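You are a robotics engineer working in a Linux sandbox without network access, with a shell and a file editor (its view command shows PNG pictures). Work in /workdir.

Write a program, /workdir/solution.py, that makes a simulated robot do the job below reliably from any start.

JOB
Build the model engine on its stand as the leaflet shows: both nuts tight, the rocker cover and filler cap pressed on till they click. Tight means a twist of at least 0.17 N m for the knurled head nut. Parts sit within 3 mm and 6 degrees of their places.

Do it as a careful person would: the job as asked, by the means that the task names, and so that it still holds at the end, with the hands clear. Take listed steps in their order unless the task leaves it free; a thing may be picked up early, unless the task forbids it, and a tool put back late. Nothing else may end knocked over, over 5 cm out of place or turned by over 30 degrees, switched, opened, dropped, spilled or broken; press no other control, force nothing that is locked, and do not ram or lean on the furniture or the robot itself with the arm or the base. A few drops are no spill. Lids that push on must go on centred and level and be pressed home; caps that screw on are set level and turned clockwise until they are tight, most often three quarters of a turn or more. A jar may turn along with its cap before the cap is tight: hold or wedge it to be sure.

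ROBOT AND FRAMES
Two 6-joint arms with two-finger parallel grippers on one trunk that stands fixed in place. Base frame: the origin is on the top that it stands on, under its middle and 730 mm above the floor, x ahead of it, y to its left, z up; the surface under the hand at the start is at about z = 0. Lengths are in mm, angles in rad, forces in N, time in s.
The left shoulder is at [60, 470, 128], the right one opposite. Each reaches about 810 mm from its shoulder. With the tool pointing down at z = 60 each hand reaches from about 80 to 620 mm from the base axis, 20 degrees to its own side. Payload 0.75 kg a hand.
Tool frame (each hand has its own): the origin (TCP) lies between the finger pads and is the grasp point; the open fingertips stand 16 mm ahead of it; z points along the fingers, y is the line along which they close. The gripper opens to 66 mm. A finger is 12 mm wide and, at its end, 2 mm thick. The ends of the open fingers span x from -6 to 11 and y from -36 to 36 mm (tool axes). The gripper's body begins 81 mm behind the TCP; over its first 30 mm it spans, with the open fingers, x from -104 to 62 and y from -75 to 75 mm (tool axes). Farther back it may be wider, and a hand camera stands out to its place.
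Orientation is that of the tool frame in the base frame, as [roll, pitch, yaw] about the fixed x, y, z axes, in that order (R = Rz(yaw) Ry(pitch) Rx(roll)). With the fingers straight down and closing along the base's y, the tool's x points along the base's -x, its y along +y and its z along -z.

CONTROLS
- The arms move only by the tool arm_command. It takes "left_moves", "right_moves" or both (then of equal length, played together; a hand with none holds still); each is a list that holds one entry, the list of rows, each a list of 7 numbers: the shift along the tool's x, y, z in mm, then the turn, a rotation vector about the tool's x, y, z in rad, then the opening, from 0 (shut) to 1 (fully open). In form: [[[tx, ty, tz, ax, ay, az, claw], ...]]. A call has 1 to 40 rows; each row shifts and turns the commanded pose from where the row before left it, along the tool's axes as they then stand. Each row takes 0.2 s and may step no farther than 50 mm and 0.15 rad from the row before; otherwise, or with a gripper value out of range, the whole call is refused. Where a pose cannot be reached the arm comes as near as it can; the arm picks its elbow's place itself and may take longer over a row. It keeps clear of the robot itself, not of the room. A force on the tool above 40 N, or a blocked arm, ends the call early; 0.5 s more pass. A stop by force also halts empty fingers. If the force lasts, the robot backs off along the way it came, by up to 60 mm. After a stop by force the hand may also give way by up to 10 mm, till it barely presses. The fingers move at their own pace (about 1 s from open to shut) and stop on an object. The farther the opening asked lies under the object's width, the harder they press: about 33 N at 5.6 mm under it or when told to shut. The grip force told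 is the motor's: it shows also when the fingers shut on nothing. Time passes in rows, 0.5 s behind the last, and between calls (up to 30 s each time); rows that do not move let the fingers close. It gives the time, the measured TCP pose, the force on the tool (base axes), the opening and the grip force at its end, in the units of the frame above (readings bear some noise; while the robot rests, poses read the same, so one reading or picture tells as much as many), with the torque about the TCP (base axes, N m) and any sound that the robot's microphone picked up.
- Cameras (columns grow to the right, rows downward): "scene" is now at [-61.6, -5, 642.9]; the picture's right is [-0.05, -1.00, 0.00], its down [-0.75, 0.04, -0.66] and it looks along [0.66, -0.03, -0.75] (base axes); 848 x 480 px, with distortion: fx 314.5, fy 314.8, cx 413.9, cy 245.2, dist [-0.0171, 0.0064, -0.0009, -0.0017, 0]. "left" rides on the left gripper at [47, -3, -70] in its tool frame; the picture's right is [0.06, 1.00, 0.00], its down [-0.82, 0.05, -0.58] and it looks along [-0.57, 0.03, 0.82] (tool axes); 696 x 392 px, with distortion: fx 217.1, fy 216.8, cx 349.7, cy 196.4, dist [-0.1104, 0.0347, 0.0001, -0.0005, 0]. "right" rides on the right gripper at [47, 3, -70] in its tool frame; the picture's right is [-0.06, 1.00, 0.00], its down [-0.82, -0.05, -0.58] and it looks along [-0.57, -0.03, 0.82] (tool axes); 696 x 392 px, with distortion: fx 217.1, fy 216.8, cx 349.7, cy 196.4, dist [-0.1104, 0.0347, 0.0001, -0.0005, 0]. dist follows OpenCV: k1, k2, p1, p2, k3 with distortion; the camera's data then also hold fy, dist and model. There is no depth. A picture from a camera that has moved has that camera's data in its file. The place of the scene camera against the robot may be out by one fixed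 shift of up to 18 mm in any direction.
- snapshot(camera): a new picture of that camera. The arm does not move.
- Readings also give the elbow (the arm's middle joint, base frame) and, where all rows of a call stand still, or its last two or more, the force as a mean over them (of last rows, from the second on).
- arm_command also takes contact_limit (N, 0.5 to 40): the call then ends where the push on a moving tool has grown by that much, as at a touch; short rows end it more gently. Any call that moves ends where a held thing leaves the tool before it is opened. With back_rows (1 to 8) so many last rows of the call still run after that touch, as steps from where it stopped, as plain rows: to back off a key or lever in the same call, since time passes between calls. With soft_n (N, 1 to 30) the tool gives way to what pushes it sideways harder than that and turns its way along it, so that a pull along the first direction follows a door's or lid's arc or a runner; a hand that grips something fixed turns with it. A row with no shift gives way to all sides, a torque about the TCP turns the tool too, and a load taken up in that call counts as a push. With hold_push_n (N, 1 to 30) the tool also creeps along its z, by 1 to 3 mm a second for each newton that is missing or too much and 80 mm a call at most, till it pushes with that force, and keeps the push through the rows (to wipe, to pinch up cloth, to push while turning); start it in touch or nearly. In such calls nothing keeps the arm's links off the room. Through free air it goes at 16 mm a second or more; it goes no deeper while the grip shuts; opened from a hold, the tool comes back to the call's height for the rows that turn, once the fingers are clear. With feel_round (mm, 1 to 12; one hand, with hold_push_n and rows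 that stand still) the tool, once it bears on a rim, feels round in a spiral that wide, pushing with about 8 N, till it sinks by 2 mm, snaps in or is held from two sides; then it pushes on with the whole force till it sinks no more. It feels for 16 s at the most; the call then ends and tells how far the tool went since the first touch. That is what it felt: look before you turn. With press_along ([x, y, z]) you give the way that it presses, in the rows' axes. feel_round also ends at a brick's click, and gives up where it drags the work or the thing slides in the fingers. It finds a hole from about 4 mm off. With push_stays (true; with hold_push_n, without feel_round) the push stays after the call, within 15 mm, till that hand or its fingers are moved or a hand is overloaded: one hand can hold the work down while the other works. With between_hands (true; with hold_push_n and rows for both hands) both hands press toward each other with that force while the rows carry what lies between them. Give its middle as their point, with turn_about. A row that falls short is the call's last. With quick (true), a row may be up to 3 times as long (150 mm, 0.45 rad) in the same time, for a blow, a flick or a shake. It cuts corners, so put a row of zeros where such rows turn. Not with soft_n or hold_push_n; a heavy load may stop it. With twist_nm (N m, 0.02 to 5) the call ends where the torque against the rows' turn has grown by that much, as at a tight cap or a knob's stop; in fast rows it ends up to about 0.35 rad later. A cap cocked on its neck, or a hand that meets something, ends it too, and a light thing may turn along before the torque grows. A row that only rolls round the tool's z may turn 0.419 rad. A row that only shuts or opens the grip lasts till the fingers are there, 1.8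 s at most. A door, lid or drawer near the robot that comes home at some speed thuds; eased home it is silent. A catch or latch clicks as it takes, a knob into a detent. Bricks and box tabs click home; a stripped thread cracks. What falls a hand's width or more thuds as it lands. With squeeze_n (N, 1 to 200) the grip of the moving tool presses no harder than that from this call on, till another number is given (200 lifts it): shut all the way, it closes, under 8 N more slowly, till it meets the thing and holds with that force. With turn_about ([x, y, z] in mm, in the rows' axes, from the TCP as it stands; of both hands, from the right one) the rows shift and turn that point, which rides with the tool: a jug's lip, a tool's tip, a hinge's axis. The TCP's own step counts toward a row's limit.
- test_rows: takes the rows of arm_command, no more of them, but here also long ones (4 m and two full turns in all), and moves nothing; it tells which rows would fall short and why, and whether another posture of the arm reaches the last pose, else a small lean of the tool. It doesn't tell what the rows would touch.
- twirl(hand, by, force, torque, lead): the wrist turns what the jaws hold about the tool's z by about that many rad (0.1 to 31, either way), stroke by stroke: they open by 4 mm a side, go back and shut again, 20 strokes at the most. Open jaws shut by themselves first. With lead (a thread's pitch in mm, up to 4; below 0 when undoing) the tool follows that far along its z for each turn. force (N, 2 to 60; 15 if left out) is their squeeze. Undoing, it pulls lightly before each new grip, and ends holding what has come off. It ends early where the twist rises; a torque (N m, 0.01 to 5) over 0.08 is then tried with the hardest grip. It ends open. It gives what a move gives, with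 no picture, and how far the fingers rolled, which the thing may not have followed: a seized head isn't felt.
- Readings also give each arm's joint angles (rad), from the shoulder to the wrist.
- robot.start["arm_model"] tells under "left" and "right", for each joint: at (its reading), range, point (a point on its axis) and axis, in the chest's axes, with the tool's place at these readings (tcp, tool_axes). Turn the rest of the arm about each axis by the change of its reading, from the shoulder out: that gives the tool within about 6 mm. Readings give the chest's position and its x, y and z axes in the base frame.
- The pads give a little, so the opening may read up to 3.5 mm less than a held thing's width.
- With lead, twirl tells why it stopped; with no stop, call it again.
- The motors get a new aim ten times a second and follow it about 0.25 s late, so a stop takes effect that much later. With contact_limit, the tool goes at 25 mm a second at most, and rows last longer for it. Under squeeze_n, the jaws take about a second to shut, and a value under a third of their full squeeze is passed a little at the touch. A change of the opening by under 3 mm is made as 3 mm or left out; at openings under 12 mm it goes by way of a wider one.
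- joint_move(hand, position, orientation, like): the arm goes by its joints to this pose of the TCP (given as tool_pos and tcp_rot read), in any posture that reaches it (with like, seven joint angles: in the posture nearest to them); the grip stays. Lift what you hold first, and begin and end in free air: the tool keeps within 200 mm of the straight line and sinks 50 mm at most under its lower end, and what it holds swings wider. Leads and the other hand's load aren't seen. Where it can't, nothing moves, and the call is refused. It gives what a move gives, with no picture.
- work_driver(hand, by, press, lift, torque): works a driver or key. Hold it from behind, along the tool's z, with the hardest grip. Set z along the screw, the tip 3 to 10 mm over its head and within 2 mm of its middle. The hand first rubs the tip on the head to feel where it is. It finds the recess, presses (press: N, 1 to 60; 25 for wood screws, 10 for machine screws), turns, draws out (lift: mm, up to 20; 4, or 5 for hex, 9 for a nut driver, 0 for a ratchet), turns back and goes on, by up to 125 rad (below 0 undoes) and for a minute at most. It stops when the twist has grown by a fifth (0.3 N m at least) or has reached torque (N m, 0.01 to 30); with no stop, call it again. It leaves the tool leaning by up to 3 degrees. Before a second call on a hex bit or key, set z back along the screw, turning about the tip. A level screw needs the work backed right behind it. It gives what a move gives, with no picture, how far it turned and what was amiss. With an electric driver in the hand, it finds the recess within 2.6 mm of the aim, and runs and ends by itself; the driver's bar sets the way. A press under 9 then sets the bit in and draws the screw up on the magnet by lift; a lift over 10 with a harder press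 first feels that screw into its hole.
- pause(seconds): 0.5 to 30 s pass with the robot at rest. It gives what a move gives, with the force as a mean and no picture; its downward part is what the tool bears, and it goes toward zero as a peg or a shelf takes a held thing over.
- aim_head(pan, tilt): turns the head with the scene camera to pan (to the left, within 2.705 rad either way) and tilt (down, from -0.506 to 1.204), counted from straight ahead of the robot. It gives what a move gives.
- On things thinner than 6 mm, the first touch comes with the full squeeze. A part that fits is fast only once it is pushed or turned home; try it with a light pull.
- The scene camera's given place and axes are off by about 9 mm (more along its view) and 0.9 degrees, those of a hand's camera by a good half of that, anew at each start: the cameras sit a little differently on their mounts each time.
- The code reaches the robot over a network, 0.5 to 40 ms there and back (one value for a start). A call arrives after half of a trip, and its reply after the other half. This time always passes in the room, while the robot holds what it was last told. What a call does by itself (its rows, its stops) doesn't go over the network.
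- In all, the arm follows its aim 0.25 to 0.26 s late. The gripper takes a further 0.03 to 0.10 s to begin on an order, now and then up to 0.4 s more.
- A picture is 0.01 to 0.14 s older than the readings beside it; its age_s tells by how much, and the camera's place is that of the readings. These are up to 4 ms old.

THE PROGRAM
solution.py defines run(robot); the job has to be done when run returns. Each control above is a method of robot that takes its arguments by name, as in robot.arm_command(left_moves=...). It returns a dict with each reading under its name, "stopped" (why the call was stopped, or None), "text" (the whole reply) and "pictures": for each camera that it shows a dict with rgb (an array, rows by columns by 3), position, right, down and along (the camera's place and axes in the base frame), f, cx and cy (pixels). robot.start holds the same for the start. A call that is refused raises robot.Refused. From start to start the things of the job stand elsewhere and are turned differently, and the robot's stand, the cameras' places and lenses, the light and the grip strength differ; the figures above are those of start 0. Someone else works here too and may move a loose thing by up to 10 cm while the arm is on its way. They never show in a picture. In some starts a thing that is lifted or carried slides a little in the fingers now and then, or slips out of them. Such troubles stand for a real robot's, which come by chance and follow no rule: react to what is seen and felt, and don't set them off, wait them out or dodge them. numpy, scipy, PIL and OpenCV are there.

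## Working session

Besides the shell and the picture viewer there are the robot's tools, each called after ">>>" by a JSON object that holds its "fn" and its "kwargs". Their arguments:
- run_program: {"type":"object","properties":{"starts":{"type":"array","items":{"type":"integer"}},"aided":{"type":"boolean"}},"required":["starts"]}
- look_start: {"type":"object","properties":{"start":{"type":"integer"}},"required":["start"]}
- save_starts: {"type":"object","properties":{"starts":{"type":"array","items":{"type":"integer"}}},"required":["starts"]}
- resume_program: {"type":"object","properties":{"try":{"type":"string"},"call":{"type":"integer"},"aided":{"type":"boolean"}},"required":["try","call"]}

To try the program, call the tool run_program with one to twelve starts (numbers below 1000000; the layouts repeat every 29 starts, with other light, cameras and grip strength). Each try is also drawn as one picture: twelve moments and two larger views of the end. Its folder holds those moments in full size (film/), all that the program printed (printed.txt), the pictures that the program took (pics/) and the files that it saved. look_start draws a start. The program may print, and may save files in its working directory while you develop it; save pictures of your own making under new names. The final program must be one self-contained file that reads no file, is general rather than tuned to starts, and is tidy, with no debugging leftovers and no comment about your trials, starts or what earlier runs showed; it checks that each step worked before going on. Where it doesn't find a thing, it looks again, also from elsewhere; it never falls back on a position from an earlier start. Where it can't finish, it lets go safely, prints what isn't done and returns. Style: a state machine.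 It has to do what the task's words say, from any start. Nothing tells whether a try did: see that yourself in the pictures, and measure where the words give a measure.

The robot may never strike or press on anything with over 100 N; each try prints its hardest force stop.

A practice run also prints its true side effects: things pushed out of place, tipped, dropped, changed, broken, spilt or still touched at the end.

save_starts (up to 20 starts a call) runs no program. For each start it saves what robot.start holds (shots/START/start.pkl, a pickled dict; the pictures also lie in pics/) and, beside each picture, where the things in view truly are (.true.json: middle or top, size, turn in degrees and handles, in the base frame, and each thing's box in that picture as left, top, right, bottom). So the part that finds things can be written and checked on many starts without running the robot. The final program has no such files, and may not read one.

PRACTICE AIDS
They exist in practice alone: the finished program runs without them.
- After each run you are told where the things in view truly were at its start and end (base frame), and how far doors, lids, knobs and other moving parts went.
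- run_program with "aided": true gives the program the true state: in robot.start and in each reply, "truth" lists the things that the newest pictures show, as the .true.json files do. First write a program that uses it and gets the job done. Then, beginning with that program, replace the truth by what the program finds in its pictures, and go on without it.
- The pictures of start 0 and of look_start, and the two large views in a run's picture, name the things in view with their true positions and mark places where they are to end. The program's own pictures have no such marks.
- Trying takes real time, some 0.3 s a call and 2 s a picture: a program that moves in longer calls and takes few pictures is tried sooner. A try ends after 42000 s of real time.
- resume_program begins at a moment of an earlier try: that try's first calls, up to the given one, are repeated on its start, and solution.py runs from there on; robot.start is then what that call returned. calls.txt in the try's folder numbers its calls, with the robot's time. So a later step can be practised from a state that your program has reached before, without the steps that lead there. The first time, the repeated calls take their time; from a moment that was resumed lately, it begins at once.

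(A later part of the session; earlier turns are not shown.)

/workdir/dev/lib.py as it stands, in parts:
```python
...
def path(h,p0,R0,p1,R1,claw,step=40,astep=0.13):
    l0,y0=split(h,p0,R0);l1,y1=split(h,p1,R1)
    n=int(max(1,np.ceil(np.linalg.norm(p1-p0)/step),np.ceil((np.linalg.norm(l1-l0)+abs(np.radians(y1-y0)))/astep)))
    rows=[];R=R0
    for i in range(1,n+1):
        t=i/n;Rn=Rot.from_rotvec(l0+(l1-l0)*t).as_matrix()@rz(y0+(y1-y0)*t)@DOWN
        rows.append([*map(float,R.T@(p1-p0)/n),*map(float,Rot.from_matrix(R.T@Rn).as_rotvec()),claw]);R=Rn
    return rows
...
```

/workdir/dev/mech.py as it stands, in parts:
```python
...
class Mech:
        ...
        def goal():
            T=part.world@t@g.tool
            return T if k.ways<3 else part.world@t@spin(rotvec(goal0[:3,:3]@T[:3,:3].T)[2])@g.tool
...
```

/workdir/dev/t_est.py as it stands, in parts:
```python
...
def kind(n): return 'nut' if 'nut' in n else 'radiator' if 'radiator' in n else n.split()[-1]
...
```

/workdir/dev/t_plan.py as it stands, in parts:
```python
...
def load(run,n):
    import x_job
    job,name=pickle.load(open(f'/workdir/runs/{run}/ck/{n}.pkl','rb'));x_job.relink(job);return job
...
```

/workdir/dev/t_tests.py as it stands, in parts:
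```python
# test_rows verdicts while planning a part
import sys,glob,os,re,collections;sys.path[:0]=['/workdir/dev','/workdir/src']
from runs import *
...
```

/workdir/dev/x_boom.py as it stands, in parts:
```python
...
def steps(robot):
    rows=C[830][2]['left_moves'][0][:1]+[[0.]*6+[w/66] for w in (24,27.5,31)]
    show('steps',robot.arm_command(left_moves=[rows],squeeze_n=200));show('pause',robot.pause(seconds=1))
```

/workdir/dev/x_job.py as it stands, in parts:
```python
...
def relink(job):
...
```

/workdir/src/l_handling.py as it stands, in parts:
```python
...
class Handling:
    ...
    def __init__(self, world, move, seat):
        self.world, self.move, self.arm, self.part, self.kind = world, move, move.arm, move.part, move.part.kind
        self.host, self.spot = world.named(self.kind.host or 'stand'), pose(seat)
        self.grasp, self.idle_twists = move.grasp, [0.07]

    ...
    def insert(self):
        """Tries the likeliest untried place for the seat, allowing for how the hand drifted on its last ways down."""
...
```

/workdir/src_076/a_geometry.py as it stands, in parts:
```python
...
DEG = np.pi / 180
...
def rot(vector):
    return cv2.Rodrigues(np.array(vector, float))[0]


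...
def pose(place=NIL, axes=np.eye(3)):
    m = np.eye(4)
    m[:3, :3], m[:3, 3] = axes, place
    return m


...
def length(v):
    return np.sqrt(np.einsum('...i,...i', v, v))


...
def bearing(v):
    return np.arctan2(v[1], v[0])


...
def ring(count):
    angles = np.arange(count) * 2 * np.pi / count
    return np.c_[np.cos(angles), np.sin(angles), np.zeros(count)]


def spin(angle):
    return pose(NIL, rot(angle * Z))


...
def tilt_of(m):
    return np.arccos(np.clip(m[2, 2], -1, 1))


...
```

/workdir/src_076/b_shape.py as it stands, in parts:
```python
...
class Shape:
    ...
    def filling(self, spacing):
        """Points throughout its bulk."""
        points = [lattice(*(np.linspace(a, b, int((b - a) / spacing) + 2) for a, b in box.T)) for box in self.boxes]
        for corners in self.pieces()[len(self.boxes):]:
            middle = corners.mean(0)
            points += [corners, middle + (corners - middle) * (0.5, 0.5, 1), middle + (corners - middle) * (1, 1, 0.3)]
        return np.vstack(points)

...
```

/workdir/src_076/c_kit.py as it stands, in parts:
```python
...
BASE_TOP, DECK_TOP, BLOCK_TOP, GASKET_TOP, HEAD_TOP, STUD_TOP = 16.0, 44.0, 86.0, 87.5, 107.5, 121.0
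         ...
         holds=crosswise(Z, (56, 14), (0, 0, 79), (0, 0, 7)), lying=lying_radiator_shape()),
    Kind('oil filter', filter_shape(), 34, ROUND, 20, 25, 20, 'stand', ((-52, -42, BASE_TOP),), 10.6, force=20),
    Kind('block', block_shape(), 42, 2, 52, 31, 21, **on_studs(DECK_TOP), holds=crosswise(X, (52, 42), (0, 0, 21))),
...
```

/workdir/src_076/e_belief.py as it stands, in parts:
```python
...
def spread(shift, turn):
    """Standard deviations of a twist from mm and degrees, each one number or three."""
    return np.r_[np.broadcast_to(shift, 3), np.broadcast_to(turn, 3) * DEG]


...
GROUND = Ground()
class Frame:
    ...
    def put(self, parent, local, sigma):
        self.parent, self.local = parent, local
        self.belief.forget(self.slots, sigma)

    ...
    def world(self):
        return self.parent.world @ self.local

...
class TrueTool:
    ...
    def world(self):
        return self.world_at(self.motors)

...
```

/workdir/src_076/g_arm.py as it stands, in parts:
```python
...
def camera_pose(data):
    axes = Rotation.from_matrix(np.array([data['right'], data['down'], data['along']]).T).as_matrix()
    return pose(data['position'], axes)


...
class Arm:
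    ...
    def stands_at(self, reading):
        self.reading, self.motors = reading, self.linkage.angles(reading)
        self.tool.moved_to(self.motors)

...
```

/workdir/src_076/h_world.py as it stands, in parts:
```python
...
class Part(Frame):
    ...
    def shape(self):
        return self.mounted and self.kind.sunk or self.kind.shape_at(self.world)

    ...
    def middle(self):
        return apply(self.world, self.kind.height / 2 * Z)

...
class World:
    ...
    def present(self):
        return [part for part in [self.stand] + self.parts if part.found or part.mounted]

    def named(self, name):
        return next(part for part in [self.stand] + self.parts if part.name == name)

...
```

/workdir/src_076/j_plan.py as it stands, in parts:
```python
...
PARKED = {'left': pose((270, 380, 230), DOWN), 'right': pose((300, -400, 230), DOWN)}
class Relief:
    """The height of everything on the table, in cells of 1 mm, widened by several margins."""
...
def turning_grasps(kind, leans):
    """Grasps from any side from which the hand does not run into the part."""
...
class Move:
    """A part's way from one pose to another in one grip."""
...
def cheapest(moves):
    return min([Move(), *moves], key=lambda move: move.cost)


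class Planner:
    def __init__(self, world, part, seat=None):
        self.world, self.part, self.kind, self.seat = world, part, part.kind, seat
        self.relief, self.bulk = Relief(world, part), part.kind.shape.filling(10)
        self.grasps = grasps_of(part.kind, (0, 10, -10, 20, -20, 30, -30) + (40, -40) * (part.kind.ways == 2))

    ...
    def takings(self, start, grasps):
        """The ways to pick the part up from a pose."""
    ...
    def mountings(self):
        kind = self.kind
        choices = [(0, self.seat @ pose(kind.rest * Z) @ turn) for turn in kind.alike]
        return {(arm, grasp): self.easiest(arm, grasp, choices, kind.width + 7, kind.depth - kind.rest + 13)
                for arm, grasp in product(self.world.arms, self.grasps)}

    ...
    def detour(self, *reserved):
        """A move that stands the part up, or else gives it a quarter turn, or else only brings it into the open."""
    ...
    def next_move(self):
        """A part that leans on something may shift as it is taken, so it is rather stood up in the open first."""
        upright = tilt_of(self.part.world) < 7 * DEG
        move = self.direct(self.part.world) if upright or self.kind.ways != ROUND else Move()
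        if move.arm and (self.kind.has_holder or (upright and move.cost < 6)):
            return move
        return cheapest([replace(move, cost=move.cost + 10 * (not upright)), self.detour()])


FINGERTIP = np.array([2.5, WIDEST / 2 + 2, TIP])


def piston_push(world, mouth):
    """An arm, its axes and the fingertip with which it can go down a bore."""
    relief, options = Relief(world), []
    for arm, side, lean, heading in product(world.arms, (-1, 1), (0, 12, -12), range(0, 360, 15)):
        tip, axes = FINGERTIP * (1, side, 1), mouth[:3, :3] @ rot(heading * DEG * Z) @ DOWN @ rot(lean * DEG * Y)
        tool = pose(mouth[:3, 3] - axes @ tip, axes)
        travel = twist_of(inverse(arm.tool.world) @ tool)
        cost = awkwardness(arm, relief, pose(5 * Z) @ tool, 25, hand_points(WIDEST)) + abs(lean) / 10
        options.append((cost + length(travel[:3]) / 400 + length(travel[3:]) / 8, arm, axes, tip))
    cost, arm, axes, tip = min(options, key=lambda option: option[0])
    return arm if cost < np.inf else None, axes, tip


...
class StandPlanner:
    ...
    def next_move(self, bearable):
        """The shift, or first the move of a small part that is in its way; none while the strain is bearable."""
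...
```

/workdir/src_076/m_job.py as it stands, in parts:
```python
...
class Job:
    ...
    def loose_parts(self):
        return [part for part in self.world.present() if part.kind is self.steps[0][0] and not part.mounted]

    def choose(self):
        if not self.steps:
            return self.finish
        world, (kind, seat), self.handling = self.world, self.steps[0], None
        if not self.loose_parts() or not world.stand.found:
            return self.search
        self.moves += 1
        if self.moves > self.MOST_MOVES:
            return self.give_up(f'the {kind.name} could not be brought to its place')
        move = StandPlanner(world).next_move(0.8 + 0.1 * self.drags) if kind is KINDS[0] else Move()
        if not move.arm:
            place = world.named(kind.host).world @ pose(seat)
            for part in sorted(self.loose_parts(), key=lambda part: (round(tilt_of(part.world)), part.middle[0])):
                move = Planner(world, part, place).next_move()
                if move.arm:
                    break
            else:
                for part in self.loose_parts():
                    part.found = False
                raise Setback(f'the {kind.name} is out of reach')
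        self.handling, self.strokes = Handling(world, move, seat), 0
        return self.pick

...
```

View /workdir/pics/a.png

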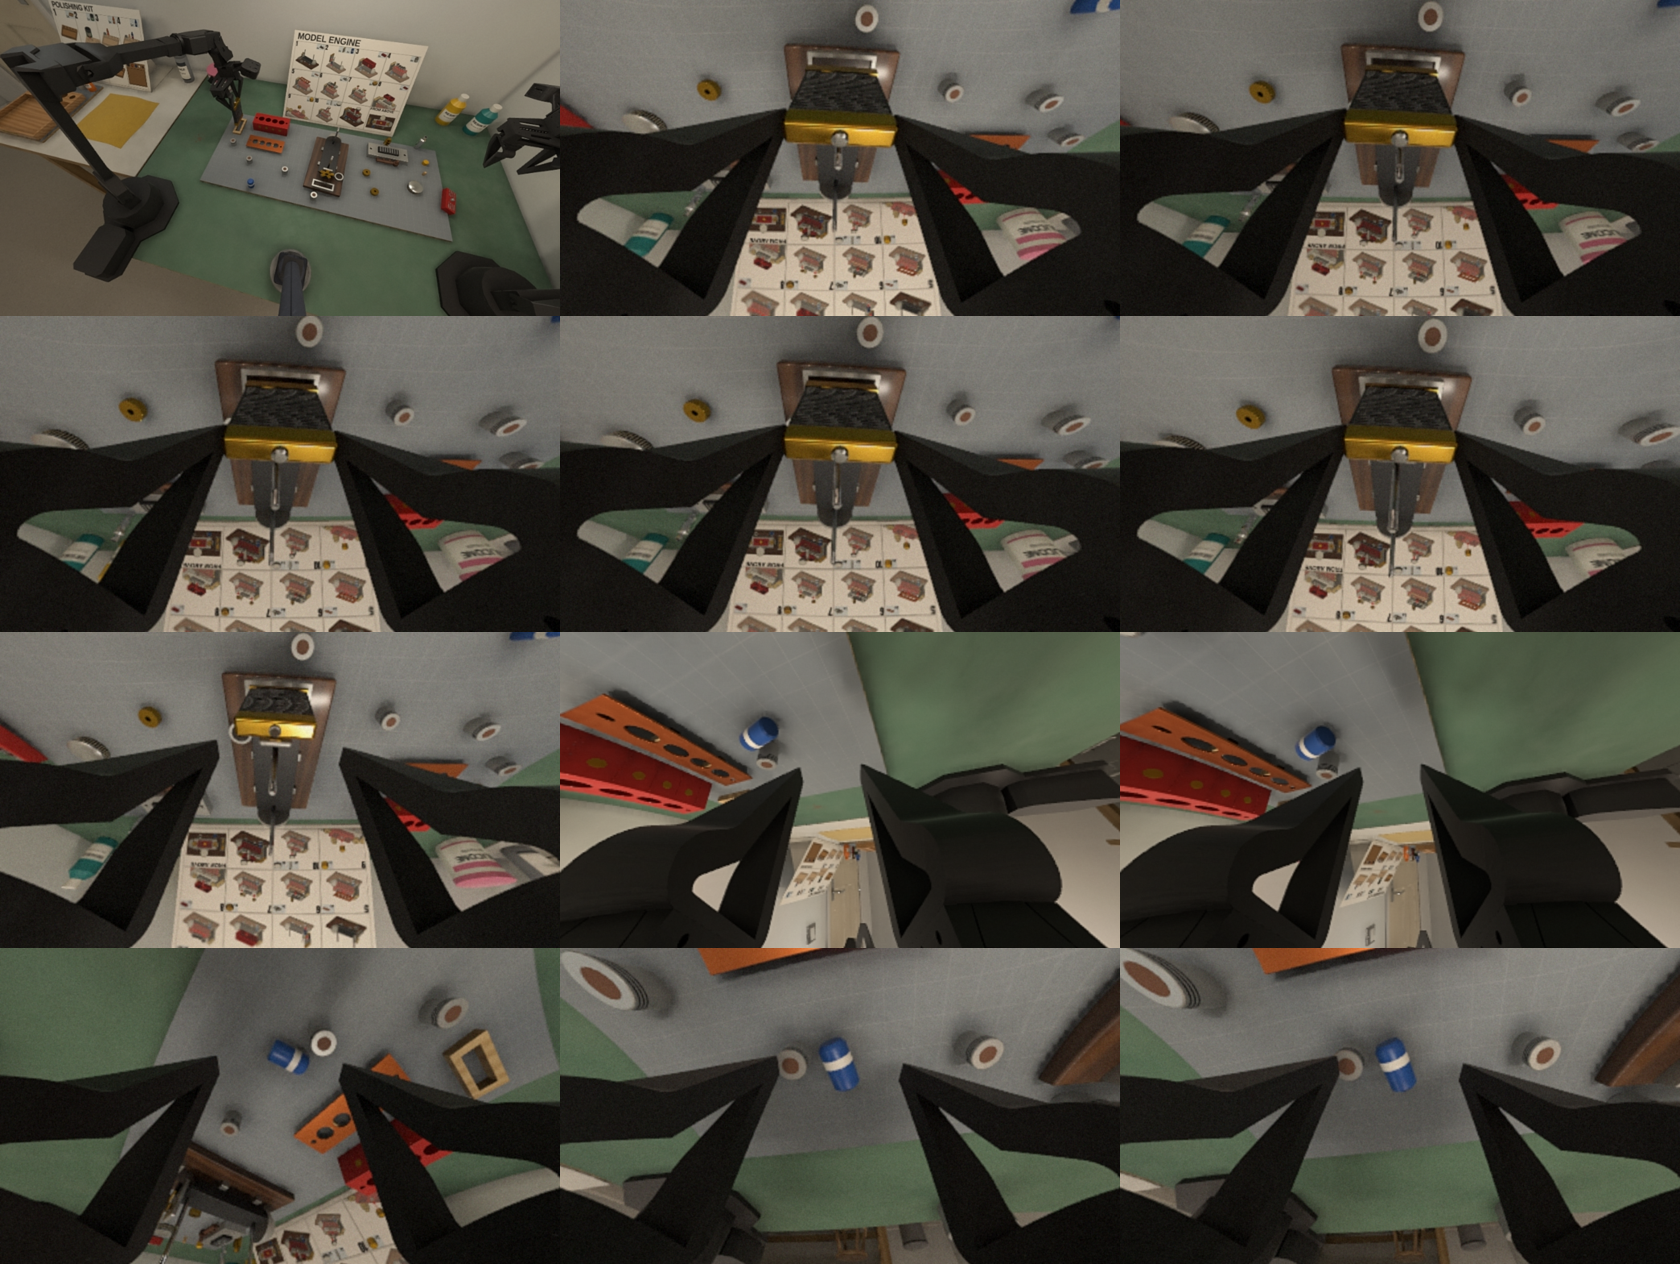

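```bash
cd /workdir; cat > /tmp/w2.py <<'E'
import sys;sys.path[:0]=['/workdir/dev','/workdir/src']
from t_plan import *
import x_job
for n in (104,111,123,156,158,170):
    job,name=pickle.load(open(f'/workdir/runs/069_start482/ck/{n}.pkl','rb'));print(n,name,job.steps[0][0].name)
    if job.steps[0][0].name=='oil filter': break
x_job.relink(job);w=job.world
for a in w.arms: a.stands_at(PARKED[a.side])
for p in [w.stand]+w.present(): print(p.name,p.middle.round(),p.mounted)
w.stand.put(GROUND,pose((345,-53,w.stand.world[2,3]))@spin(-4*DEG) if abs(bearing(w.stand.world[:3,0]))<1.5 else pose((345,-53,w.stand.world[2,3]))@spin(176*DEG),spread(1,1))
f=w.named('oil filter');k=f.kind
j=json.load(open('runs/080_start540/pics/147_left.json'));print({a:j[a] for a in ('position','right','down')})
S=w.stand.world@pose(k.seats[0])
for h in range(0,360,30):
    f.put(GROUND,pose((285,173,19),rot(h*DEG*Z)@rot(90*DEG*Y))@pose(-k.height/2*Z),spread(1,1))
    P=Planner(w,f,S);t0=time.time()
    T=list(P.takings(f.world,turning_grasps(k,np.arange(-180,180,7.5))))
    print(h,'mount',sum(c<np.inf for c,_ in P.mountings.values()),'takings',len(T),'next',round(P.next_move().cost,1),round(time.time()-t0,1),flush=True)
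E
timeout 170 python3 /tmp/w2.py; grep -n "oil filter" -A8 src/c_kit.py | head -60; grep -n "class Kind" -A75 src/c_kit.py
```

```text
104 choose oil filter
stand [361. -61.  38.] False
stand [361. -61.  38.] False
radiator [265. -43.  69.] True
oil filter [215. 167.  26.] False
block [468. 168.  30.] False
piston [358. 279.  21.] False
piston [300. 200.  21.] False
piston [289.  75.  21.] False
piston [223. -28.  21.] False
gasket [382. 168.  19.] False
head [ 446. -250.   23.] False
nut [ 350. -183.   16.] False
nut [ 286. -209.   16.] False
rocker cover [ 312. -429.   16.] False
filler cap [ 442. -378.   16.] False
exhaust stack [ 507. -357.   39.] False
air cleaner [ 334. -334.   18.] False
{'position': [340.9, 159.4, 135.5], 'right': [-0.235, -0.971, -0.0441], 'down': [-0.8045, 0.1689, 0.5694]}
0 mount 7 takings 0 next inf 0.9
30 mount 7 takings 4 next 10.1 2.3
60 mount 7 takings 35 next 5.3 1.0
90 mount 7 takings 3 next 10.0 2.3
120 mount 7 takings 0 next inf 0.8
150 mount 7 takings 2 next 8.7 0.8
180 mount 7 takings 21 next 5.9 0.9
210 mount 7 takings 37 next 5.1 1.0
240 mount 7 takings 35 next 5.1 1.0
270 mount 7 takings 33 next 5.3 1.0
300 mount 7 takings 26 next 5.2 1.0
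330 mount 7 takings 2 next 9.2 2.3
431:    Kind('oil filter', filter_shape(), 34, ROUND, 20, 25, 20, 'stand', ((-52, -42, BASE_TOP),), 10.6, force=20),
432-    Kind('block', block_shape(), 42, 2, 52, 31, 21, **on_studs(DECK_TOP), holds=crosswise(X, (52, 42), (0, 0, 21))),
433-    Kind('piston', piston_shape(), 24, ROUND, 20, 16, 11, 'block', tuple((x, 0, 17) for x in BORES), 25, rest=15,
434-         force=20, lying=lying_piston_shape(), sunk=crown_shape()),
435-    Kind('gasket', gasket_shape(), 1.5, 2, 52, 0.7, -RISERS, **on_studs(BLOCK_TOP), rest=12, squeeze=12),
436-    Kind('head', head_shape(), 27, 1, 52, 11, 2, **on_studs(GASKET_TOP), squeeze=22, along=-43,
437-         holds=crosswise(X, (52, 20), (-43, 0, 10), (48, 0, 10))),
438-    Kind('nut', nut_shape(), 14, ROUND, 23, 9, 3, **on_studs(HEAD_TOP, STUDS), rest=6.3),
439-    Kind('rocker cover', cover_shape(), 17, 2, 34, 9, 3, 'head', ((0, 0, 20),), 7, force=20, clicks=True,
362:class Kind:
363-    """What there is to know of one sort of part."""
364-    name: str
365-    shape: Shape
366-    height: float
367-    ways: int               # in how many turns about z it looks the same
368-    width: float = 0        # between the fingers
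369-    pinch: float = 0        # the height at which they take it
370-    lowest: float = 0       # how far down its side their tips may reach
371-    host: str = ''          # what it goes onto
372-    seats: tuple = ()       # its places there
373-    depth: float = 0        # how far it slides in
374-    rest: float = 0         # how far over its seat it is let go
375-    force: float = 0        # how hard it may be pushed to make it start
376-    clicks: bool = False
377-    squeeze: float = 200
378-    along: float = 0        # how far from its middle the fingers take it
379-    holds: tuple = ()       # where they can take it to turn it over, and how wide it is there
380-    lying: Shape = None
381-    sunk: Shape = None
382-
383-    @cached_property
384-    def size(self):
385-        return length(self.shape.corners[:, :2]).max()
386-
387-    @cached_property
388-    def extent(self):
389-        return np.ptp(self.shape.corners, axis=0).max()
390-
391-    @property
392-    def spans_studs(self):
393-        return self.size > STUDS[1]
394-
395-    @property
396-    def thin(self):
397-        """So little stands out to hold that the fingertips have to bear on the board."""
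398-        return self.height < 8
399-
400-    @property
401-    def has_holder(self):
402-        return self.name in ('gasket', 'radiator')
403-
404-    def shape_at(self, world):
405-        return self.lying if self.lying and abs(world[2, 2]) < 0.7 else self.shape
406-
407-    @cached_property
408-    def alike(self):
409-        return [spin(2 * np.pi * i / self.ways) for i in range(self.ways)]
410-
411-    def most_like(self, world, model):
412-        """Of the poses that look the same as a given one, the nearest to a model."""
413-        if self.ways == ROUND:
414-            return pose(world[:3, 3], rot(swing(model[:3, 2], world[:3, 2])) @ model[:3, :3])
415-        return max((world @ turn for turn in self.alike), key=lambda m: m[:3, 0] @ model[:3, 0])
416-
417-
418-def on_studs(height, xs=(0,)):
419-    return dict(host='stand', seats=tuple((x, 0, height) for x in xs), depth=STUD_TOP - height)
420-
421-
422-def crosswise(axis, widths, *places):
423-    """Holds from all four sides of a part's long axis."""
424-    return tuple((pose(place, rot(i * 90 * DEG * axis)), widths[i % 2]) for place in places for i in range(4))
425-
426-
427-ROUND = 24
428-KINDS = [  # in the order of the leaflet
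429-    Kind('radiator', radiator_shape(), 90, 2, 56, 79, 74, 'stand', ((-97, 0, BASE_TOP),), 10.3, force=10,
430-         holds=crosswise(Z, (56, 14), (0, 0, 79), (0, 0, 7)), lying=lying_radiator_shape()),
431-    Kind('oil filter', filter_shape(), 34, ROUND, 20, 25, 20, 'stand', ((-52, -42, BASE_TOP),), 10.6, force=20),
432-    Kind('block', block_shape(), 42, 2, 52, 31, 21, **on_studs(DECK_TOP), holds=crosswise(X, (52, 42), (0, 0, 21))),
433-    Kind('piston', piston_shape(), 24, ROUND, 20, 16, 11, 'block', tuple((x, 0, 17) for x in BORES), 25, rest=15,
434-         force=20, lying=lying_piston_shape(), sunk=crown_shape()),
435-    Kind('gasket', gasket_shape(), 1.5, 2, 52, 0.7, -RISERS, **on_studs(BLOCK_TOP), rest=12, squeeze=12),
436-    Kind('head', head_shape(), 27, 1, 52, 11, 2, **on_studs(GASKET_TOP), squeeze=22, along=-43,
437-         holds=crosswise(X, (52, 20), (-43, 0, 10), (48, 0, 10))),
```

```bash
cd /workdir; sed -n 1,215p src/l_handling.py; grep -n "def may_go" -A14 src/g_arm.py
```

```text
from k_scout import *
# ----------------------------------------------------------------------------
# Handling one part
# ----------------------------------------------------------------------------

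SLID, SWUNG = spread((3.5, 0.4, 3), (1.5, 8, 1.5)), spread((5, 5, 0.2), (0.2, 0.2, 3))
HARDEST = 33.0  # N: more than any push fit takes
TIGHT, TIGHT_ENOUGH = 0.25, 0.21  # N m: the 0.17 that are asked for, with margins for the reading


class Setback(Exception):
    """A step did not work out."""


class Handling:
    OFFSETS = lattice(*[np.arange(-4, 4.1, 0.25)] * 2, [0])

    def __init__(self, world, move, seat):
        self.world, self.move, self.arm, self.part, self.kind = world, move, move.arm, move.part, move.part.kind
        self.host, self.spot = world.named(self.kind.host or 'stand'), pose(seat)
        self.grasp, self.idle_twists = move.grasp, [0.07]

    @property
    def seat(self):
        return self.host.world @ self.spot

    def jolted(self, by=0.7):
        """The stand is light, and any touch may have moved it."""
        self.world.stand.loosen(spread((by, by, 0.05), (0.05, 0.05, 0.4)))

    def rise(self, by):
        here = self.arm.tool.world
        self.arm.go(lifted(self.arm, here, here[2, 3] + by), 12, 1)

    def find_stand(self):
        """Takes the hands out of the scene camera's way, and finds the stand anew, also by the topmost large part."""
        world, stand = self.world, self.world.stand
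        self.rise(45)
        park(world)
        stand.loosen(2 * NUDGED)
        top = next((part for part in map(world.named, ('head', 'block')) if part.mounted), stand)
        if not world.look(None, (world.board, None), (top, 1.3 * SHIFTED, 0.45, stand), (stand, SHIFTED)).shows(stand):
            raise Setback('the stand was not found')

    def grip_pose(self):
        tool = self.kind.most_like(self.part.world, self.move.start) @ self.grasp.tool
        tips = apply(tool, np.vstack([hand_points(self.grasp.width), hand_points(self.grasp.opening)]))
        margin = 0 if self.kind.thin else 1.5
        return pose(max((self.world.floor_at(tips) + margin - tips[:, 2]).max(), 0) * Z) @ tool

    def reach(self):
        """Brings the open hand down to the part, and tells whether it still lies there."""
        arm, part = self.arm, self.part
        park(self.world, arm)
        arm.opening, planned = self.grasp.opening, self.grip_pose()
        clear = max(self.kind.height - self.kind.lowest, 18, self.kind.size * abs(part.world[2, 0]))
        fly(self.world, arm, lifted(arm, above(planned, clear + 35)))
        leeway = ROLLED if self.kind.ways == ROUND else SHIFTED
        seen = self.world.look(arm, (part, leeway)).shows(part)
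        if length((self.grip_pose() - planned)[:3, 3]) > 15:
            return False
        arm.go(lifted(arm, above(self.grip_pose(), clear + (8 if seen else 20))), still=1)
        part.found = self.world.look(arm, (part, leeway)).shows(part)
        if not part.found or length((self.grip_pose() - planned)[:3, 3]) > 15:
            return False
        arm.go(above(self.grip_pose(), 8), 10, 1)
        fit = self.world.look(arm, (part, ROLLED / 2)).fits[part]
        if fit.count > 30 and fit.share < 0.2:
            part.found = False
            self.rise(clear + 20)
        return part.found

    def take(self):
        arm, part, kind, goal = self.arm, self.part, self.kind, self.grip_pose()
        arm.go(goal, 4)
        miss = (arm.tool.world - goal)[:3, 3]
        for _ in range(4):
            if length(miss[:2]) > 1.8 or abs(miss[2]) > 2:
                miss = arm.settle(goal)
        if kind.thin:
            arm.push(pose(-2 * Z) @ goal)
        ideal = inverse(goal) @ part.world
        print('      take', (arm.tool.world - goal)[:3, 3], arm.force)  # DEBUG
        arm.jaws(0, kind.squeeze)
        if not -4.5 < arm.width - self.grasp.width < 2.5:
            arm.jaws(self.grasp.opening)
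            self.rise(40)
            part.found = False
            raise Setback(f'the fingers did not close on the {kind.name}')
        part.hand_to(arm.tool)
        arm.heard = ''
        part.loosen(spread((0.7, 1.5, 0.5), (1, 1, 1.5)), part.pivot)
        part.oversize.loosen(0.5)
        part.pin(arm.tool, ideal, spread((50, 0.2, 50), (1, 90, 0.4)), part.pivot)
        self.world.look(arm, (part, 0.7 * SLID))
        if kind is not STAND:
            part.as_laid = False
            self.rise(35)
            self.watch()

    @property
    def slipped(self):
        return self.arm.width < self.grasp.width - 7

    def watch(self, *others):
        """Sees whether the part is still in the hand, and how it sits there."""
        if self.slipped:
            raise Setback(f'the {self.kind.name} slipped out of the fingers')
        self.part.loosen(spread((0.2, 0.03, 0.2), (0.1, 0.5, 0.05)), self.part.pivot)
        return self.world.look(self.arm, (self.part, SLID), *others)

    def sink(self, point, height, target, most=0, stride=12):
        """Takes a point of the tool down till a height has fallen to a target, and pushes harder where held back."""
        arm, down, force = self.arm, -self.seat[:3, 2], 0
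        creep = arm.CREEP * unit((arm.tool.world[:3, 3] - arm.linkage.shoulder) * (1, 1, 0))
        axes = arm.tool.world[:3, :3]
        while height() > target and force <= max(most, 2.5) and arm.force[2] < HARDEST and not self.clicked:
            if force and self.skidded:
                break
            before = height()
            step = np.clip(before - target + 2, 3, min(stride, 6) if force else stride)
            goal = pose(apply(arm.tool.world, point) + step * down - creep - axes @ point, axes)
            arm.push(goal, force * down, point)
            print(f'      sink {step:.1f} F{force} -> {height():.1f}', self.miss()[0], arm.force, round(length(rotvec(axes.T @ arm.tool.world[:3, :3])) / DEG, 1))  # DEBUG
            if before - height() < 0.35 * step:
                force += 2.5 if force < 5 else 5
            else:
                axes, force = arm.tool.world[:3, :3], force * (force >= 5)
        return height()

    def lower(self, target, most=0, stride=12):
        return self.sink(self.part.local[:3, 3], self.height, target, most, stride)

    @property
    def clicked(self):
        """Whether the part has snapped home, and has not popped out since."""
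        return self.kind.clicks and self.arm.heard.rfind('snap') > self.arm.heard.rfind('pop')

    @property
    def skidded(self):
        """Whether a small part is sliding off the rim of its seat, where a harder push would tip it in the fingers."""
        return (self.part.held and self.move.mounts and not self.kind.spans_studs
                and self.height() > self.kind.depth - 2.5 and length(self.miss()[0]) > 2.4)

    def release(self, parent, opening):
        self.part.hand_to(parent)
        self.arm.jaws(opening)

    def holding_at(self, place):
        """The tool's pose that holds the part at a place, as it now sits in the fingers."""
        return leaned(self.arm, place @ inverse(self.part.local), self.part.local[:3, 3])

    def set_down(self):
        arm, part, move = self.arm, self.part, self.move
        goal = self.kind.most_like(move.goal, move.goal @ move.grasp.tool @ part.local)
        fly(self.world, arm, self.holding_at(pose(22 * Z) @ goal))
        self.watch()
        arm.go(self.holding_at(pose(5 * Z) @ goal), 6)
        self.sink(NIL, lambda: part.world[2, 3] - goal[2, 3], -1, stride=4)
        self.release(GROUND, self.grasp.opening)
        lying = tilt_of(goal) > 45 * DEG
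        settled = pose(NIL, rot(swing(part.world[:3, :3] @ (goal[2, :3] if lying else Z), Z))) @ part.world
        settled[:3, 3] = *part.world[:2, 3], goal[2, 3] if lying else min(goal[2, 3], BOARD_TOP)
        part.put(GROUND, settled, spread(0.4, 0.3))
        part.loosen(NUDGED, part.pivot)
        self.rise(45)
        part.found = self.world.look(arm, (part, 2 * ROLLED)).shows(part)

    def turn_back(self):
        """Changes the move, so that the part goes back to where it was taken from."""
        self.move = replace(self.move, goal=self.move.start, mounts=False)

    def drag(self):
        """Slides the stand along the board, as it is too heavy to lift."""
        arm, stand, force = self.arm, self.part, 3
        goal = self.move.goal @ inverse(stand.local)
        heading = unit((goal - arm.tool.world)[:3, 3] * (1, 1, 0))
        while (left := (goal - arm.tool.world)[:3, 3] @ heading) > 9 and force <= 15:
            arm.push(blend(arm.tool.world, goal, min(20 / left, 1)), force * heading, TIP * Z)
            print(f'      drag F{force} {left:.0f}', (goal - arm.tool.world)[:3, 3], arm.force)  # DEBUG
            force += 1.5 * ((goal - arm.tool.world)[:3, 3] @ heading > left - 4)
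        self.release(GROUND, WIDEST)
        stand.loosen(spread((4, 4, 1), (0.7, 0.7, 2)))
        self.rise(60)
        stand.found = self.world.look(arm, (stand, SHIFTED)).shows(stand)

    def height(self):
        return (inverse(self.seat) @ self.part.world)[2, 3]

    def over_seat(self, height):
        planned = self.move.goal @ self.grasp.tool @ self.part.local
        return self.holding_at(self.kind.most_like(self.seat, planned) @ pose(height * Z))

    def miss(self):
        """How far the part's underside is off to the side of its seat, and by how much it is turned."""
        ideal = self.kind.most_like(self.seat, self.part.world) @ pose(self.height() * Z)
        return (self.part.world - ideal)[:3, 3], rotvec(self.part.world[:3, :3] @ ideal[:3, :3].T)[2]

    def watch_seat(self):
        return self.watch((self.world.stand, NUDGED), (self.host, None))

    def sees_seat(self):
        return any(map(self.watch_seat().shows, (self.world.stand, self.host)))

    def carry(self):
        """Brings the part over its seat, and finds that with the hand's camera."""
        arm, world, depth = self.arm, self.world, self.kind.depth
        if not (view := world.look(None)).shows(world.stand):
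            view.track(world.stand, SHIFTED, 0.55)
        fly(world, arm, self.over_seat(depth + 30))
        if not self.sees_seat():
            if not any(world.look(eye, (world.stand, SHIFTED)).shows(world.stand) for eye in (None, arm)):
                raise Setback('the stand is not where it was')
            fly(world, arm, self.over_seat(depth + 30))
            self.watch_seat()
67:    def may_go(self, world):
68-        """Asks the robot about a pose near the arm's foot or the camera's mast, as it keeps clear of them by itself."""
69-        points = apply(world, hand_points(WIDEST))
70-        to_foot, to_mast = self.linkage.shoulder * (1, 1, 0.1) - points, points * (-1, -1, 0)
71-        to_body = min(np.vstack([to_foot[length(to_foot).argmin()], to_mast[length(to_mast).argmin()]]), key=length)
72-        if length(to_body) > 150 or length(to_foot).min() < 105:
73-            return length(to_body) > 150
74-        goal = self.tool.motors_for(pose(4 * unit(to_body)) @ world)
75-        way = [self.linkage.tool(q) for q in np.linspace(self.aim, goal, 10)]
76-        verdict = self.test(way)
77-        return 'the other arm' in verdict or not re.search(rf'short: row [\d, ]*{len(way) - 1} ', verdict)
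78-
79-    def has_room(self):
80-        """Whether the arm is free all round: where it is not, a move by its joints would take another posture."""
81-        way = [pose(14 * side) @ self.reading for side in (NIL, X, -X, Y, -Y, -Z)]
```

```bash
cd /workdir; cat > /tmp/e.py <<'E'
import sys;sys.path.insert(0,'/workdir/dev');from sub import *
sub('j_plan','''    def __init__(self, world, part, seat=None):
        self.world, self.part, self.kind, self.seat = world, part, part.kind, seat
        self.relief, self.bulk = Relief(world, part), part.kind.shape.filling(10)''','''    def __init__(self, world, part, seat=None, without=None):
        self.world, self.part, self.kind, self.seat = world, part, part.kind, seat
        self.relief, self.bulk = Relief(world, part, without), part.kind.shape.filling(10)''')
sub('j_plan','''        return cheapest([replace(move, cost=move.cost + 10 * (not upright)), self.detour()])
''','''        return cheapest([replace(move, cost=move.cost + 10 * (not upright)), self.detour()])

    def make_room(self):
        """The move of a loose neighbour that leaves the hand no room beside the part, the smallest first."""
        world, middle, around = self.world, self.part.middle, self.kind.extent / 2 + 50
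        for other in sorted(world.present(), key=lambda other: other.kind.size):
            fixed = other in (self.part, world.stand) or other.mounted or other.kind.has_holder
            if fixed or length(other.middle - middle) > around + other.kind.size:
                continue
            if Planner(world, self.part, self.seat, without=other).next_move().arm:
                host = world.named(other.kind.host)
                ready = host.mounted or host is world.stand
                seat = host.world @ pose(other.kind.seats[0]) if ready else world.stand.world @ pose(STUD_TOP * Z)
                move = Planner(world, other, seat).detour(middle + 20 * Z + around * ring(12))
                if move.arm:
                    return move
        return Move()
''')
sub('m_job','''            for part in sorted(self.loose_parts(), key=lambda part: (round(tilt_of(part.world)), part.middle[0])):
                move = Planner(world, part, place).next_move()
''','''            parts = sorted(self.loose_parts(), key=lambda part: (round(tilt_of(part.world)), part.middle[0]))
            for plan, part in product((Planner.next_move, Planner.make_room), parts):
                move = plan(Planner(world, part, place))
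''')
sub('m_job','''                for part in self.loose_parts():
                    part.found = False''','''                for part in parts:
                    part.found = False''')
sub('l_handling','''        arm, down, force = self.arm, -self.seat[:3, 2], 0''','''        arm, down, force = self.arm, -self.seat[:3, 2] if self.move.mounts else -Z, 0''')
E
python3 /tmp/e.py; diff -r src src_076 -x __pycache__ | head -70; grep -n "self.seat\b" src/l_handling.py | head -40
cat > /tmp/w2.py <<'E'
import sys;sys.path[:0]=['/workdir/dev','/workdir/src']
from t_plan import *
import x_job
def fresh():
    job,name=pickle.load(open(f'/workdir/runs/069_start482/ck/104.pkl','rb'));x_job.relink(job);w=job.world
    for a in w.arms: a.stands_at(PARKED[a.side])
    return w
def play(w,f,tag):
    S=w.stand.world@pose(f.kind.seats[0]);o=[];t0=time.time()
    for i in range(5):
        P=Planner(w,f,S);m=P.next_move()
        if not m.arm: m=P.make_room()
        if not m.arm: o.append('NO');break
        o.append(f'{m.part.name}:{m.arm.side[0]}{m.cost:.1f}->{m.goal[:2,3].round()}')
        if m.mounts: break
        m.part.put(GROUND,m.goal if tilt_of(m.goal)>.7 else pose((*m.goal[:2,3],9))@spin(bearing(m.goal[:3,0])),spread(1,1))
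    print(tag,*o,round(time.time()-t0),'s',flush=True)
cases=[((285,173),0),((285,173),6),((290,170),10),((285,173),120),((330,-205),0),((330,-205),130),((400,-250),90),((312,-310),45)]
for xy,h in cases[int(sys.argv[1])::2]:
    w=fresh();f=w.named('oil filter')
    f.put(GROUND,pose((*xy,19),rot(h*DEG*Z)@rot(90*DEG*Y))@pose(-17*Z),spread(1,1));play(w,f,(xy,h))
E
(timeout 100 python3 /tmp/w2.py 0 & timeout 100 python3 /tmp/w2.py 1; wait)
```

```text
diff -r -x __pycache__ src/j_plan.py src_076/j_plan.py
208c208
<     def __init__(self, world, part, seat=None, without=None):
---
>     def __init__(self, world, part, seat=None):
210c210
<         self.relief, self.bulk = Relief(world, part, without), part.kind.shape.filling(10)
---
>         self.relief, self.bulk = Relief(world, part), part.kind.shape.filling(10)
315,330d314
< 
<     def make_room(self):
<         """The move of a loose neighbour that leaves the hand no room beside the part, the smallest first."""
<         world, middle, around = self.world, self.part.middle, self.kind.extent / 2 + 50
<         for other in sorted(world.present(), key=lambda other: other.kind.size):
<             fixed = other in (self.part, world.stand) or other.mounted or other.kind.has_holder
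<             if fixed or length(other.middle - middle) > around + other.kind.size:
<                 continue
<             if Planner(world, self.part, self.seat, without=other).next_move().arm:
<                 host = world.named(other.kind.host)
<                 ready = host.mounted or host is world.stand
<                 seat = host.world @ pose(other.kind.seats[0]) if ready else world.stand.world @ pose(STUD_TOP * Z)
<                 move = Planner(world, other, seat).detour(middle + 20 * Z + around * ring(12))
<                 if move.arm:
<                     return move
<         return Move()
diff -r -x __pycache__ src/l_handling.py src_076/l_handling.py
114c114
<         arm, down, force = self.arm, -self.seat[:3, 2] if self.move.mounts else -Z, 0
---
>         arm, down, force = self.arm, -self.seat[:3, 2], 0
diff -r -x __pycache__ src/m_job.py src_076/m_job.py
82,84c82,83
<             parts = sorted(self.loose_parts(), key=lambda part: (round(tilt_of(part.world)), part.middle[0]))
<             for plan, part in product((Planner.next_move, Planner.make_room), parts):
<                 move = plan(Planner(world, part, place))
---
>             for part in sorted(self.loose_parts(), key=lambda part: (round(tilt_of(part.world)), part.middle[0])):
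>                 move = Planner(world, part, place).next_move()
88c87
<                 for part in parts:
---
>                 for part in self.loose_parts():
114:        arm, down, force = self.arm, -self.seat[:3, 2] if self.move.mounts else -Z, 0
188:        return (inverse(self.seat) @ self.part.world)[2, 3]
192:        return self.holding_at(self.kind.most_like(self.seat, planned) @ pose(height * Z))
196:        ideal = self.kind.most_like(self.seat, self.part.world) @ pose(self.height() * Z)
218:                arm.go(lifted(arm, pose(side * self.seat[:3, 1]) @ self.over_seat(depth + 22)), still=1)
264:            self.arm.wiggle(-4.5 * self.seat[:3, 2] - np.clip(self.miss()[0], -1.2, 1.2), self.part.local[:3, 3])
290:        return self.kind.size * abs((inverse(self.seat) @ self.part.world)[2, 0])
396:        return self.sink(tip, lambda: apply(inverse(self.seat) @ arm.tool.world, tip)[2] - kind.height, 1.2, 20) < 3
399:        heading = bearing((inverse(self.seat) @ self.arm.tool.world)[:3, 1]) - np.pi / 2
401:        return leaned(self.arm, pose(higher * Z) @ over_nut(self.seat, heading), TIP * Z)
406:        self.arm = min(self.world.arms, key=lambda arm: turning_strain(arm, self.seat) - 0.3 * (arm is self.arm))
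409:        fly(self.world, self.arm, lifted(self.arm, pose(25 * Z) @ over_nut(self.seat, outward(self.arm, self.seat))))
413:        closing = bearing((inverse(self.seat) @ self.arm.tool.world)[:3, 1]) + self.arm.motors[5]
417:        return apply(inverse(self.seat) @ self.arm.tool.world, TIP * Z)[2] > 2.5
456:        print('   stroke', round(self.arm.motors[5], 2), self.arm.moment[2], self.arm.width, (inverse(self.seat) @ self.arm.tool.world)[:3, 3])  # DEBUG
467:        arm.push(arm.tool.world, -8 * self.seat[:3, 2], TIP * Z)
((285, 173), 0) piston:l1.5->[232.  56.] oil filter:l5.5->[342.  56.] oil filter:r2.0->[302. -93.] 4 s
((285, 173), 6) piston:l1.5->[232.  56.] oil filter:l5.4->[342.  56.] oil filter:r2.0->[302. -93.] 4 s
((290, 170), 10) piston:l1.5->[232.  56.] oil filter:l5.4->[342.  56.] oil filter:r2.0->[302. -93.] 4 s
((285, 173), 120) piston:l1.3->[232.  56.] oil filter:l6.4->[342.  56.] oil filter:r2.0->[302. -93.] 4 s
((330, -205), 0) oil filter:r12.7->[ 243. -405.] oil filter:r5.0->[ 230. -384.] oil filter:r1.9->[302. -93.] 3 s
((330, -205), 130) nut:r1.6->[ 231. -144.] oil filter:r6.8->[ 250. -294.] oil filter:r1.8->[302. -93.] 4 s
((400, -250), 90) head:r1.5->[ 250. -294.] oil filter:r5.2->[ 421. -264.] oil filter:r1.8->[302. -93.] 4 s
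((312, -310), 45) air cleaner:r1.5->[ 241. -154.] oil filter:r5.7->[ 310. -314.] oil filter:r1.8->[302. -93.] 4 s
```

```bash
cd /workdir; python3 dev/build.py final; cp solution.py sol_081.py; rm -rf src_081; cp -r src src_081; diff sol_076.py solution.py | grep -c '^[<>]'; python3 -c "import solution"
```

```text
lines 3027 unused [] long []
29
```

>>> {"fn": "run_program", "kwargs": {"starts": [540,569]}}

```text
start 540: the program ran to its end; ended at 1404 s after 1205 calls; force stops 0; side effects: none; picture: runs/081_start540/film.png
truly, at the start (base frame, mm): engine display stand middle [357.0, -45.0, 70.0], turned 3.0 degrees; model engine block middle [462.0, 170.0, 30.0], turned -90.0 degrees; model piston middle [352.0, 281.0, 21.0], turned -96.0 degrees; model piston middle [217.0, -25.0, 21.0], turned 81.0 degrees; model piston middle [295.0, 203.0, 21.0], turned -116.0 degrees; model piston middle [284.0, 79.0, 21.0], turned 31.0 degrees; model head gasket middle [377.0, 170.0, 19.0], turned -90.0 degrees; model cylinder head middle [444.0, -247.0, 28.0], turned -90.0 degrees; model air cleaner middle [328.0, -330.0, 18.0], turned 18.0 degrees; model exhaust stack middle [501.0, -355.0, 39.0], turned 95.0 degrees; model radiator core middle [437.0, 288.0, 54.0], turned -90.0 degrees; model oil filter middle [210.0, 170.0, 26.0], turned -51.0 degrees; knurled head nut middle [345.0, -181.0, 16.0], turned -42.0 degrees; knurled head nut middle [281.0, -206.0, 16.0], turned -67.0 degrees; model rocker cover middle [306.0, -426.0, 20.0], turned -16.0 degrees; model filler cap middle [436.0, -376.0, 16.0], turned 12.0 degrees
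truly, at the end (base frame, mm): engine display stand middle [352.0, -57.0, 70.0], turned -20.0 degrees; model engine block middle [359.0, -61.0, 74.0], turned -20.0 degrees; model piston middle [324.0, -48.0, 82.0], turned 96.0 degrees; model piston middle [395.0, -73.0, 82.0], turned 75.0 degrees; model piston middle [348.0, -56.0, 75.0], turned -92.0 degrees; model piston middle [371.0, -65.0, 75.0], turned -18.0 degrees; model head gasket middle [358.0, -60.0, 96.0], turned -20.0 degrees; model cylinder head middle [361.0, -57.0, 116.0], turned -20.0 degrees; model air cleaner middle [374.0, -18.0, 134.0], turned 72.0 degrees; model exhaust stack middle [373.0, -106.0, 143.0], turned 44.0 degrees; model radiator core middle [273.0, -14.0, 60.0], turned -20.0 degrees; model oil filter middle [295.0, -82.0, 42.0], turned -50.0 degrees; knurled head nut middle [412.0, -79.0, 124.0], turned 54.0 degrees; knurled head nut middle [307.0, -40.0, 124.0], turned -51.0 degrees; model rocker cover middle [359.0, -60.0, 129.0], turned -20.0 degrees; model filler cap middle [359.0, -60.0, 141.0], turned 67.0 degrees
Setback: the arm fell short
The engine is built.

start 569: the program ran to its end; ended at 1130 s after 990 calls; force stops 0; side effects: none; picture: runs/081_start569/film.png
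truly, at the start (base frame, mm): engine display stand middle [357.0, -45.0, 70.0], turned 3.0 degrees; model engine block middle [462.0, 170.0, 30.0], turned -90.0 degrees; model piston middle [352.0, 281.0, 21.0], turned -97.0 degrees; model piston middle [217.0, -25.0, 21.0], turned 81.0 degrees; model piston middle [295.0, 203.0, 21.0], turned -116.0 degrees; model piston middle [284.0, 79.0, 21.0], turned 31.0 degrees; model head gasket middle [377.0, 170.0, 19.0], turned -90.0 degrees; model cylinder head middle [444.0, -247.0, 28.0], turned -90.0 degrees; model air cleaner middle [328.0, -331.0, 18.0], turned 18.0 degrees; model exhaust stack middle [501.0, -355.0, 39.0], turned 95.0 degrees; model radiator core middle [437.0, 288.0, 54.0], turned -90.0 degrees; model oil filter middle [210.0, 170.0, 26.0], turned -51.0 degrees; knurled head nut middle [345.0, -181.0, 16.0], turned -42.0 degrees; knurled head nut middle [281.0, -206.0, 16.0], turned -68.0 degrees; model rocker cover middle [305.0, -427.0, 20.0], turned -16.0 degrees; model filler cap middle [436.0, -376.0, 16.0], turned 11.0 degrees
truly, at the end (base frame, mm): engine display stand middle [346.0, -56.0, 70.0], turned -6.0 degrees; model engine block middle [353.0, -56.0, 74.0], turned -6.0 degrees; model piston middle [316.0, -52.0, 82.0], turned -89.0 degrees; model piston middle [391.0, -60.0, 82.0], turned 92.0 degrees; model piston middle [341.0, -55.0, 75.0], turned -153.0 degrees; model piston middle [366.0, -58.0, 75.0], turned -9.0 degrees; model head gasket middle [353.0, -56.0, 96.0], turned 174.0 degrees; model cylinder head middle [355.0, -53.0, 116.0], turned -6.0 degrees; model air cleaner middle [360.0, -13.0, 134.0], turned 69.0 degrees; model exhaust stack middle [378.0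, -98.0, 143.0], turned 45.0 degrees; model radiator core middle [257.0, -47.0, 70.0], turned -6.0 degrees; model oil filter middle [298.0, -93.0, 42.0], turned -39.0 degrees; knurled head nut middle [410.0, -63.0, 124.0], turned -58.0 degrees; knurled head nut middle [298.0, -51.0, 124.0], turned -50.0 degrees; model rocker cover middle [354.0, -57.0, 129.0], turned -6.0 degrees; model filler cap middle [354.0, -57.0, 141.0], turned 65.0 degrees
The engine is built.
```

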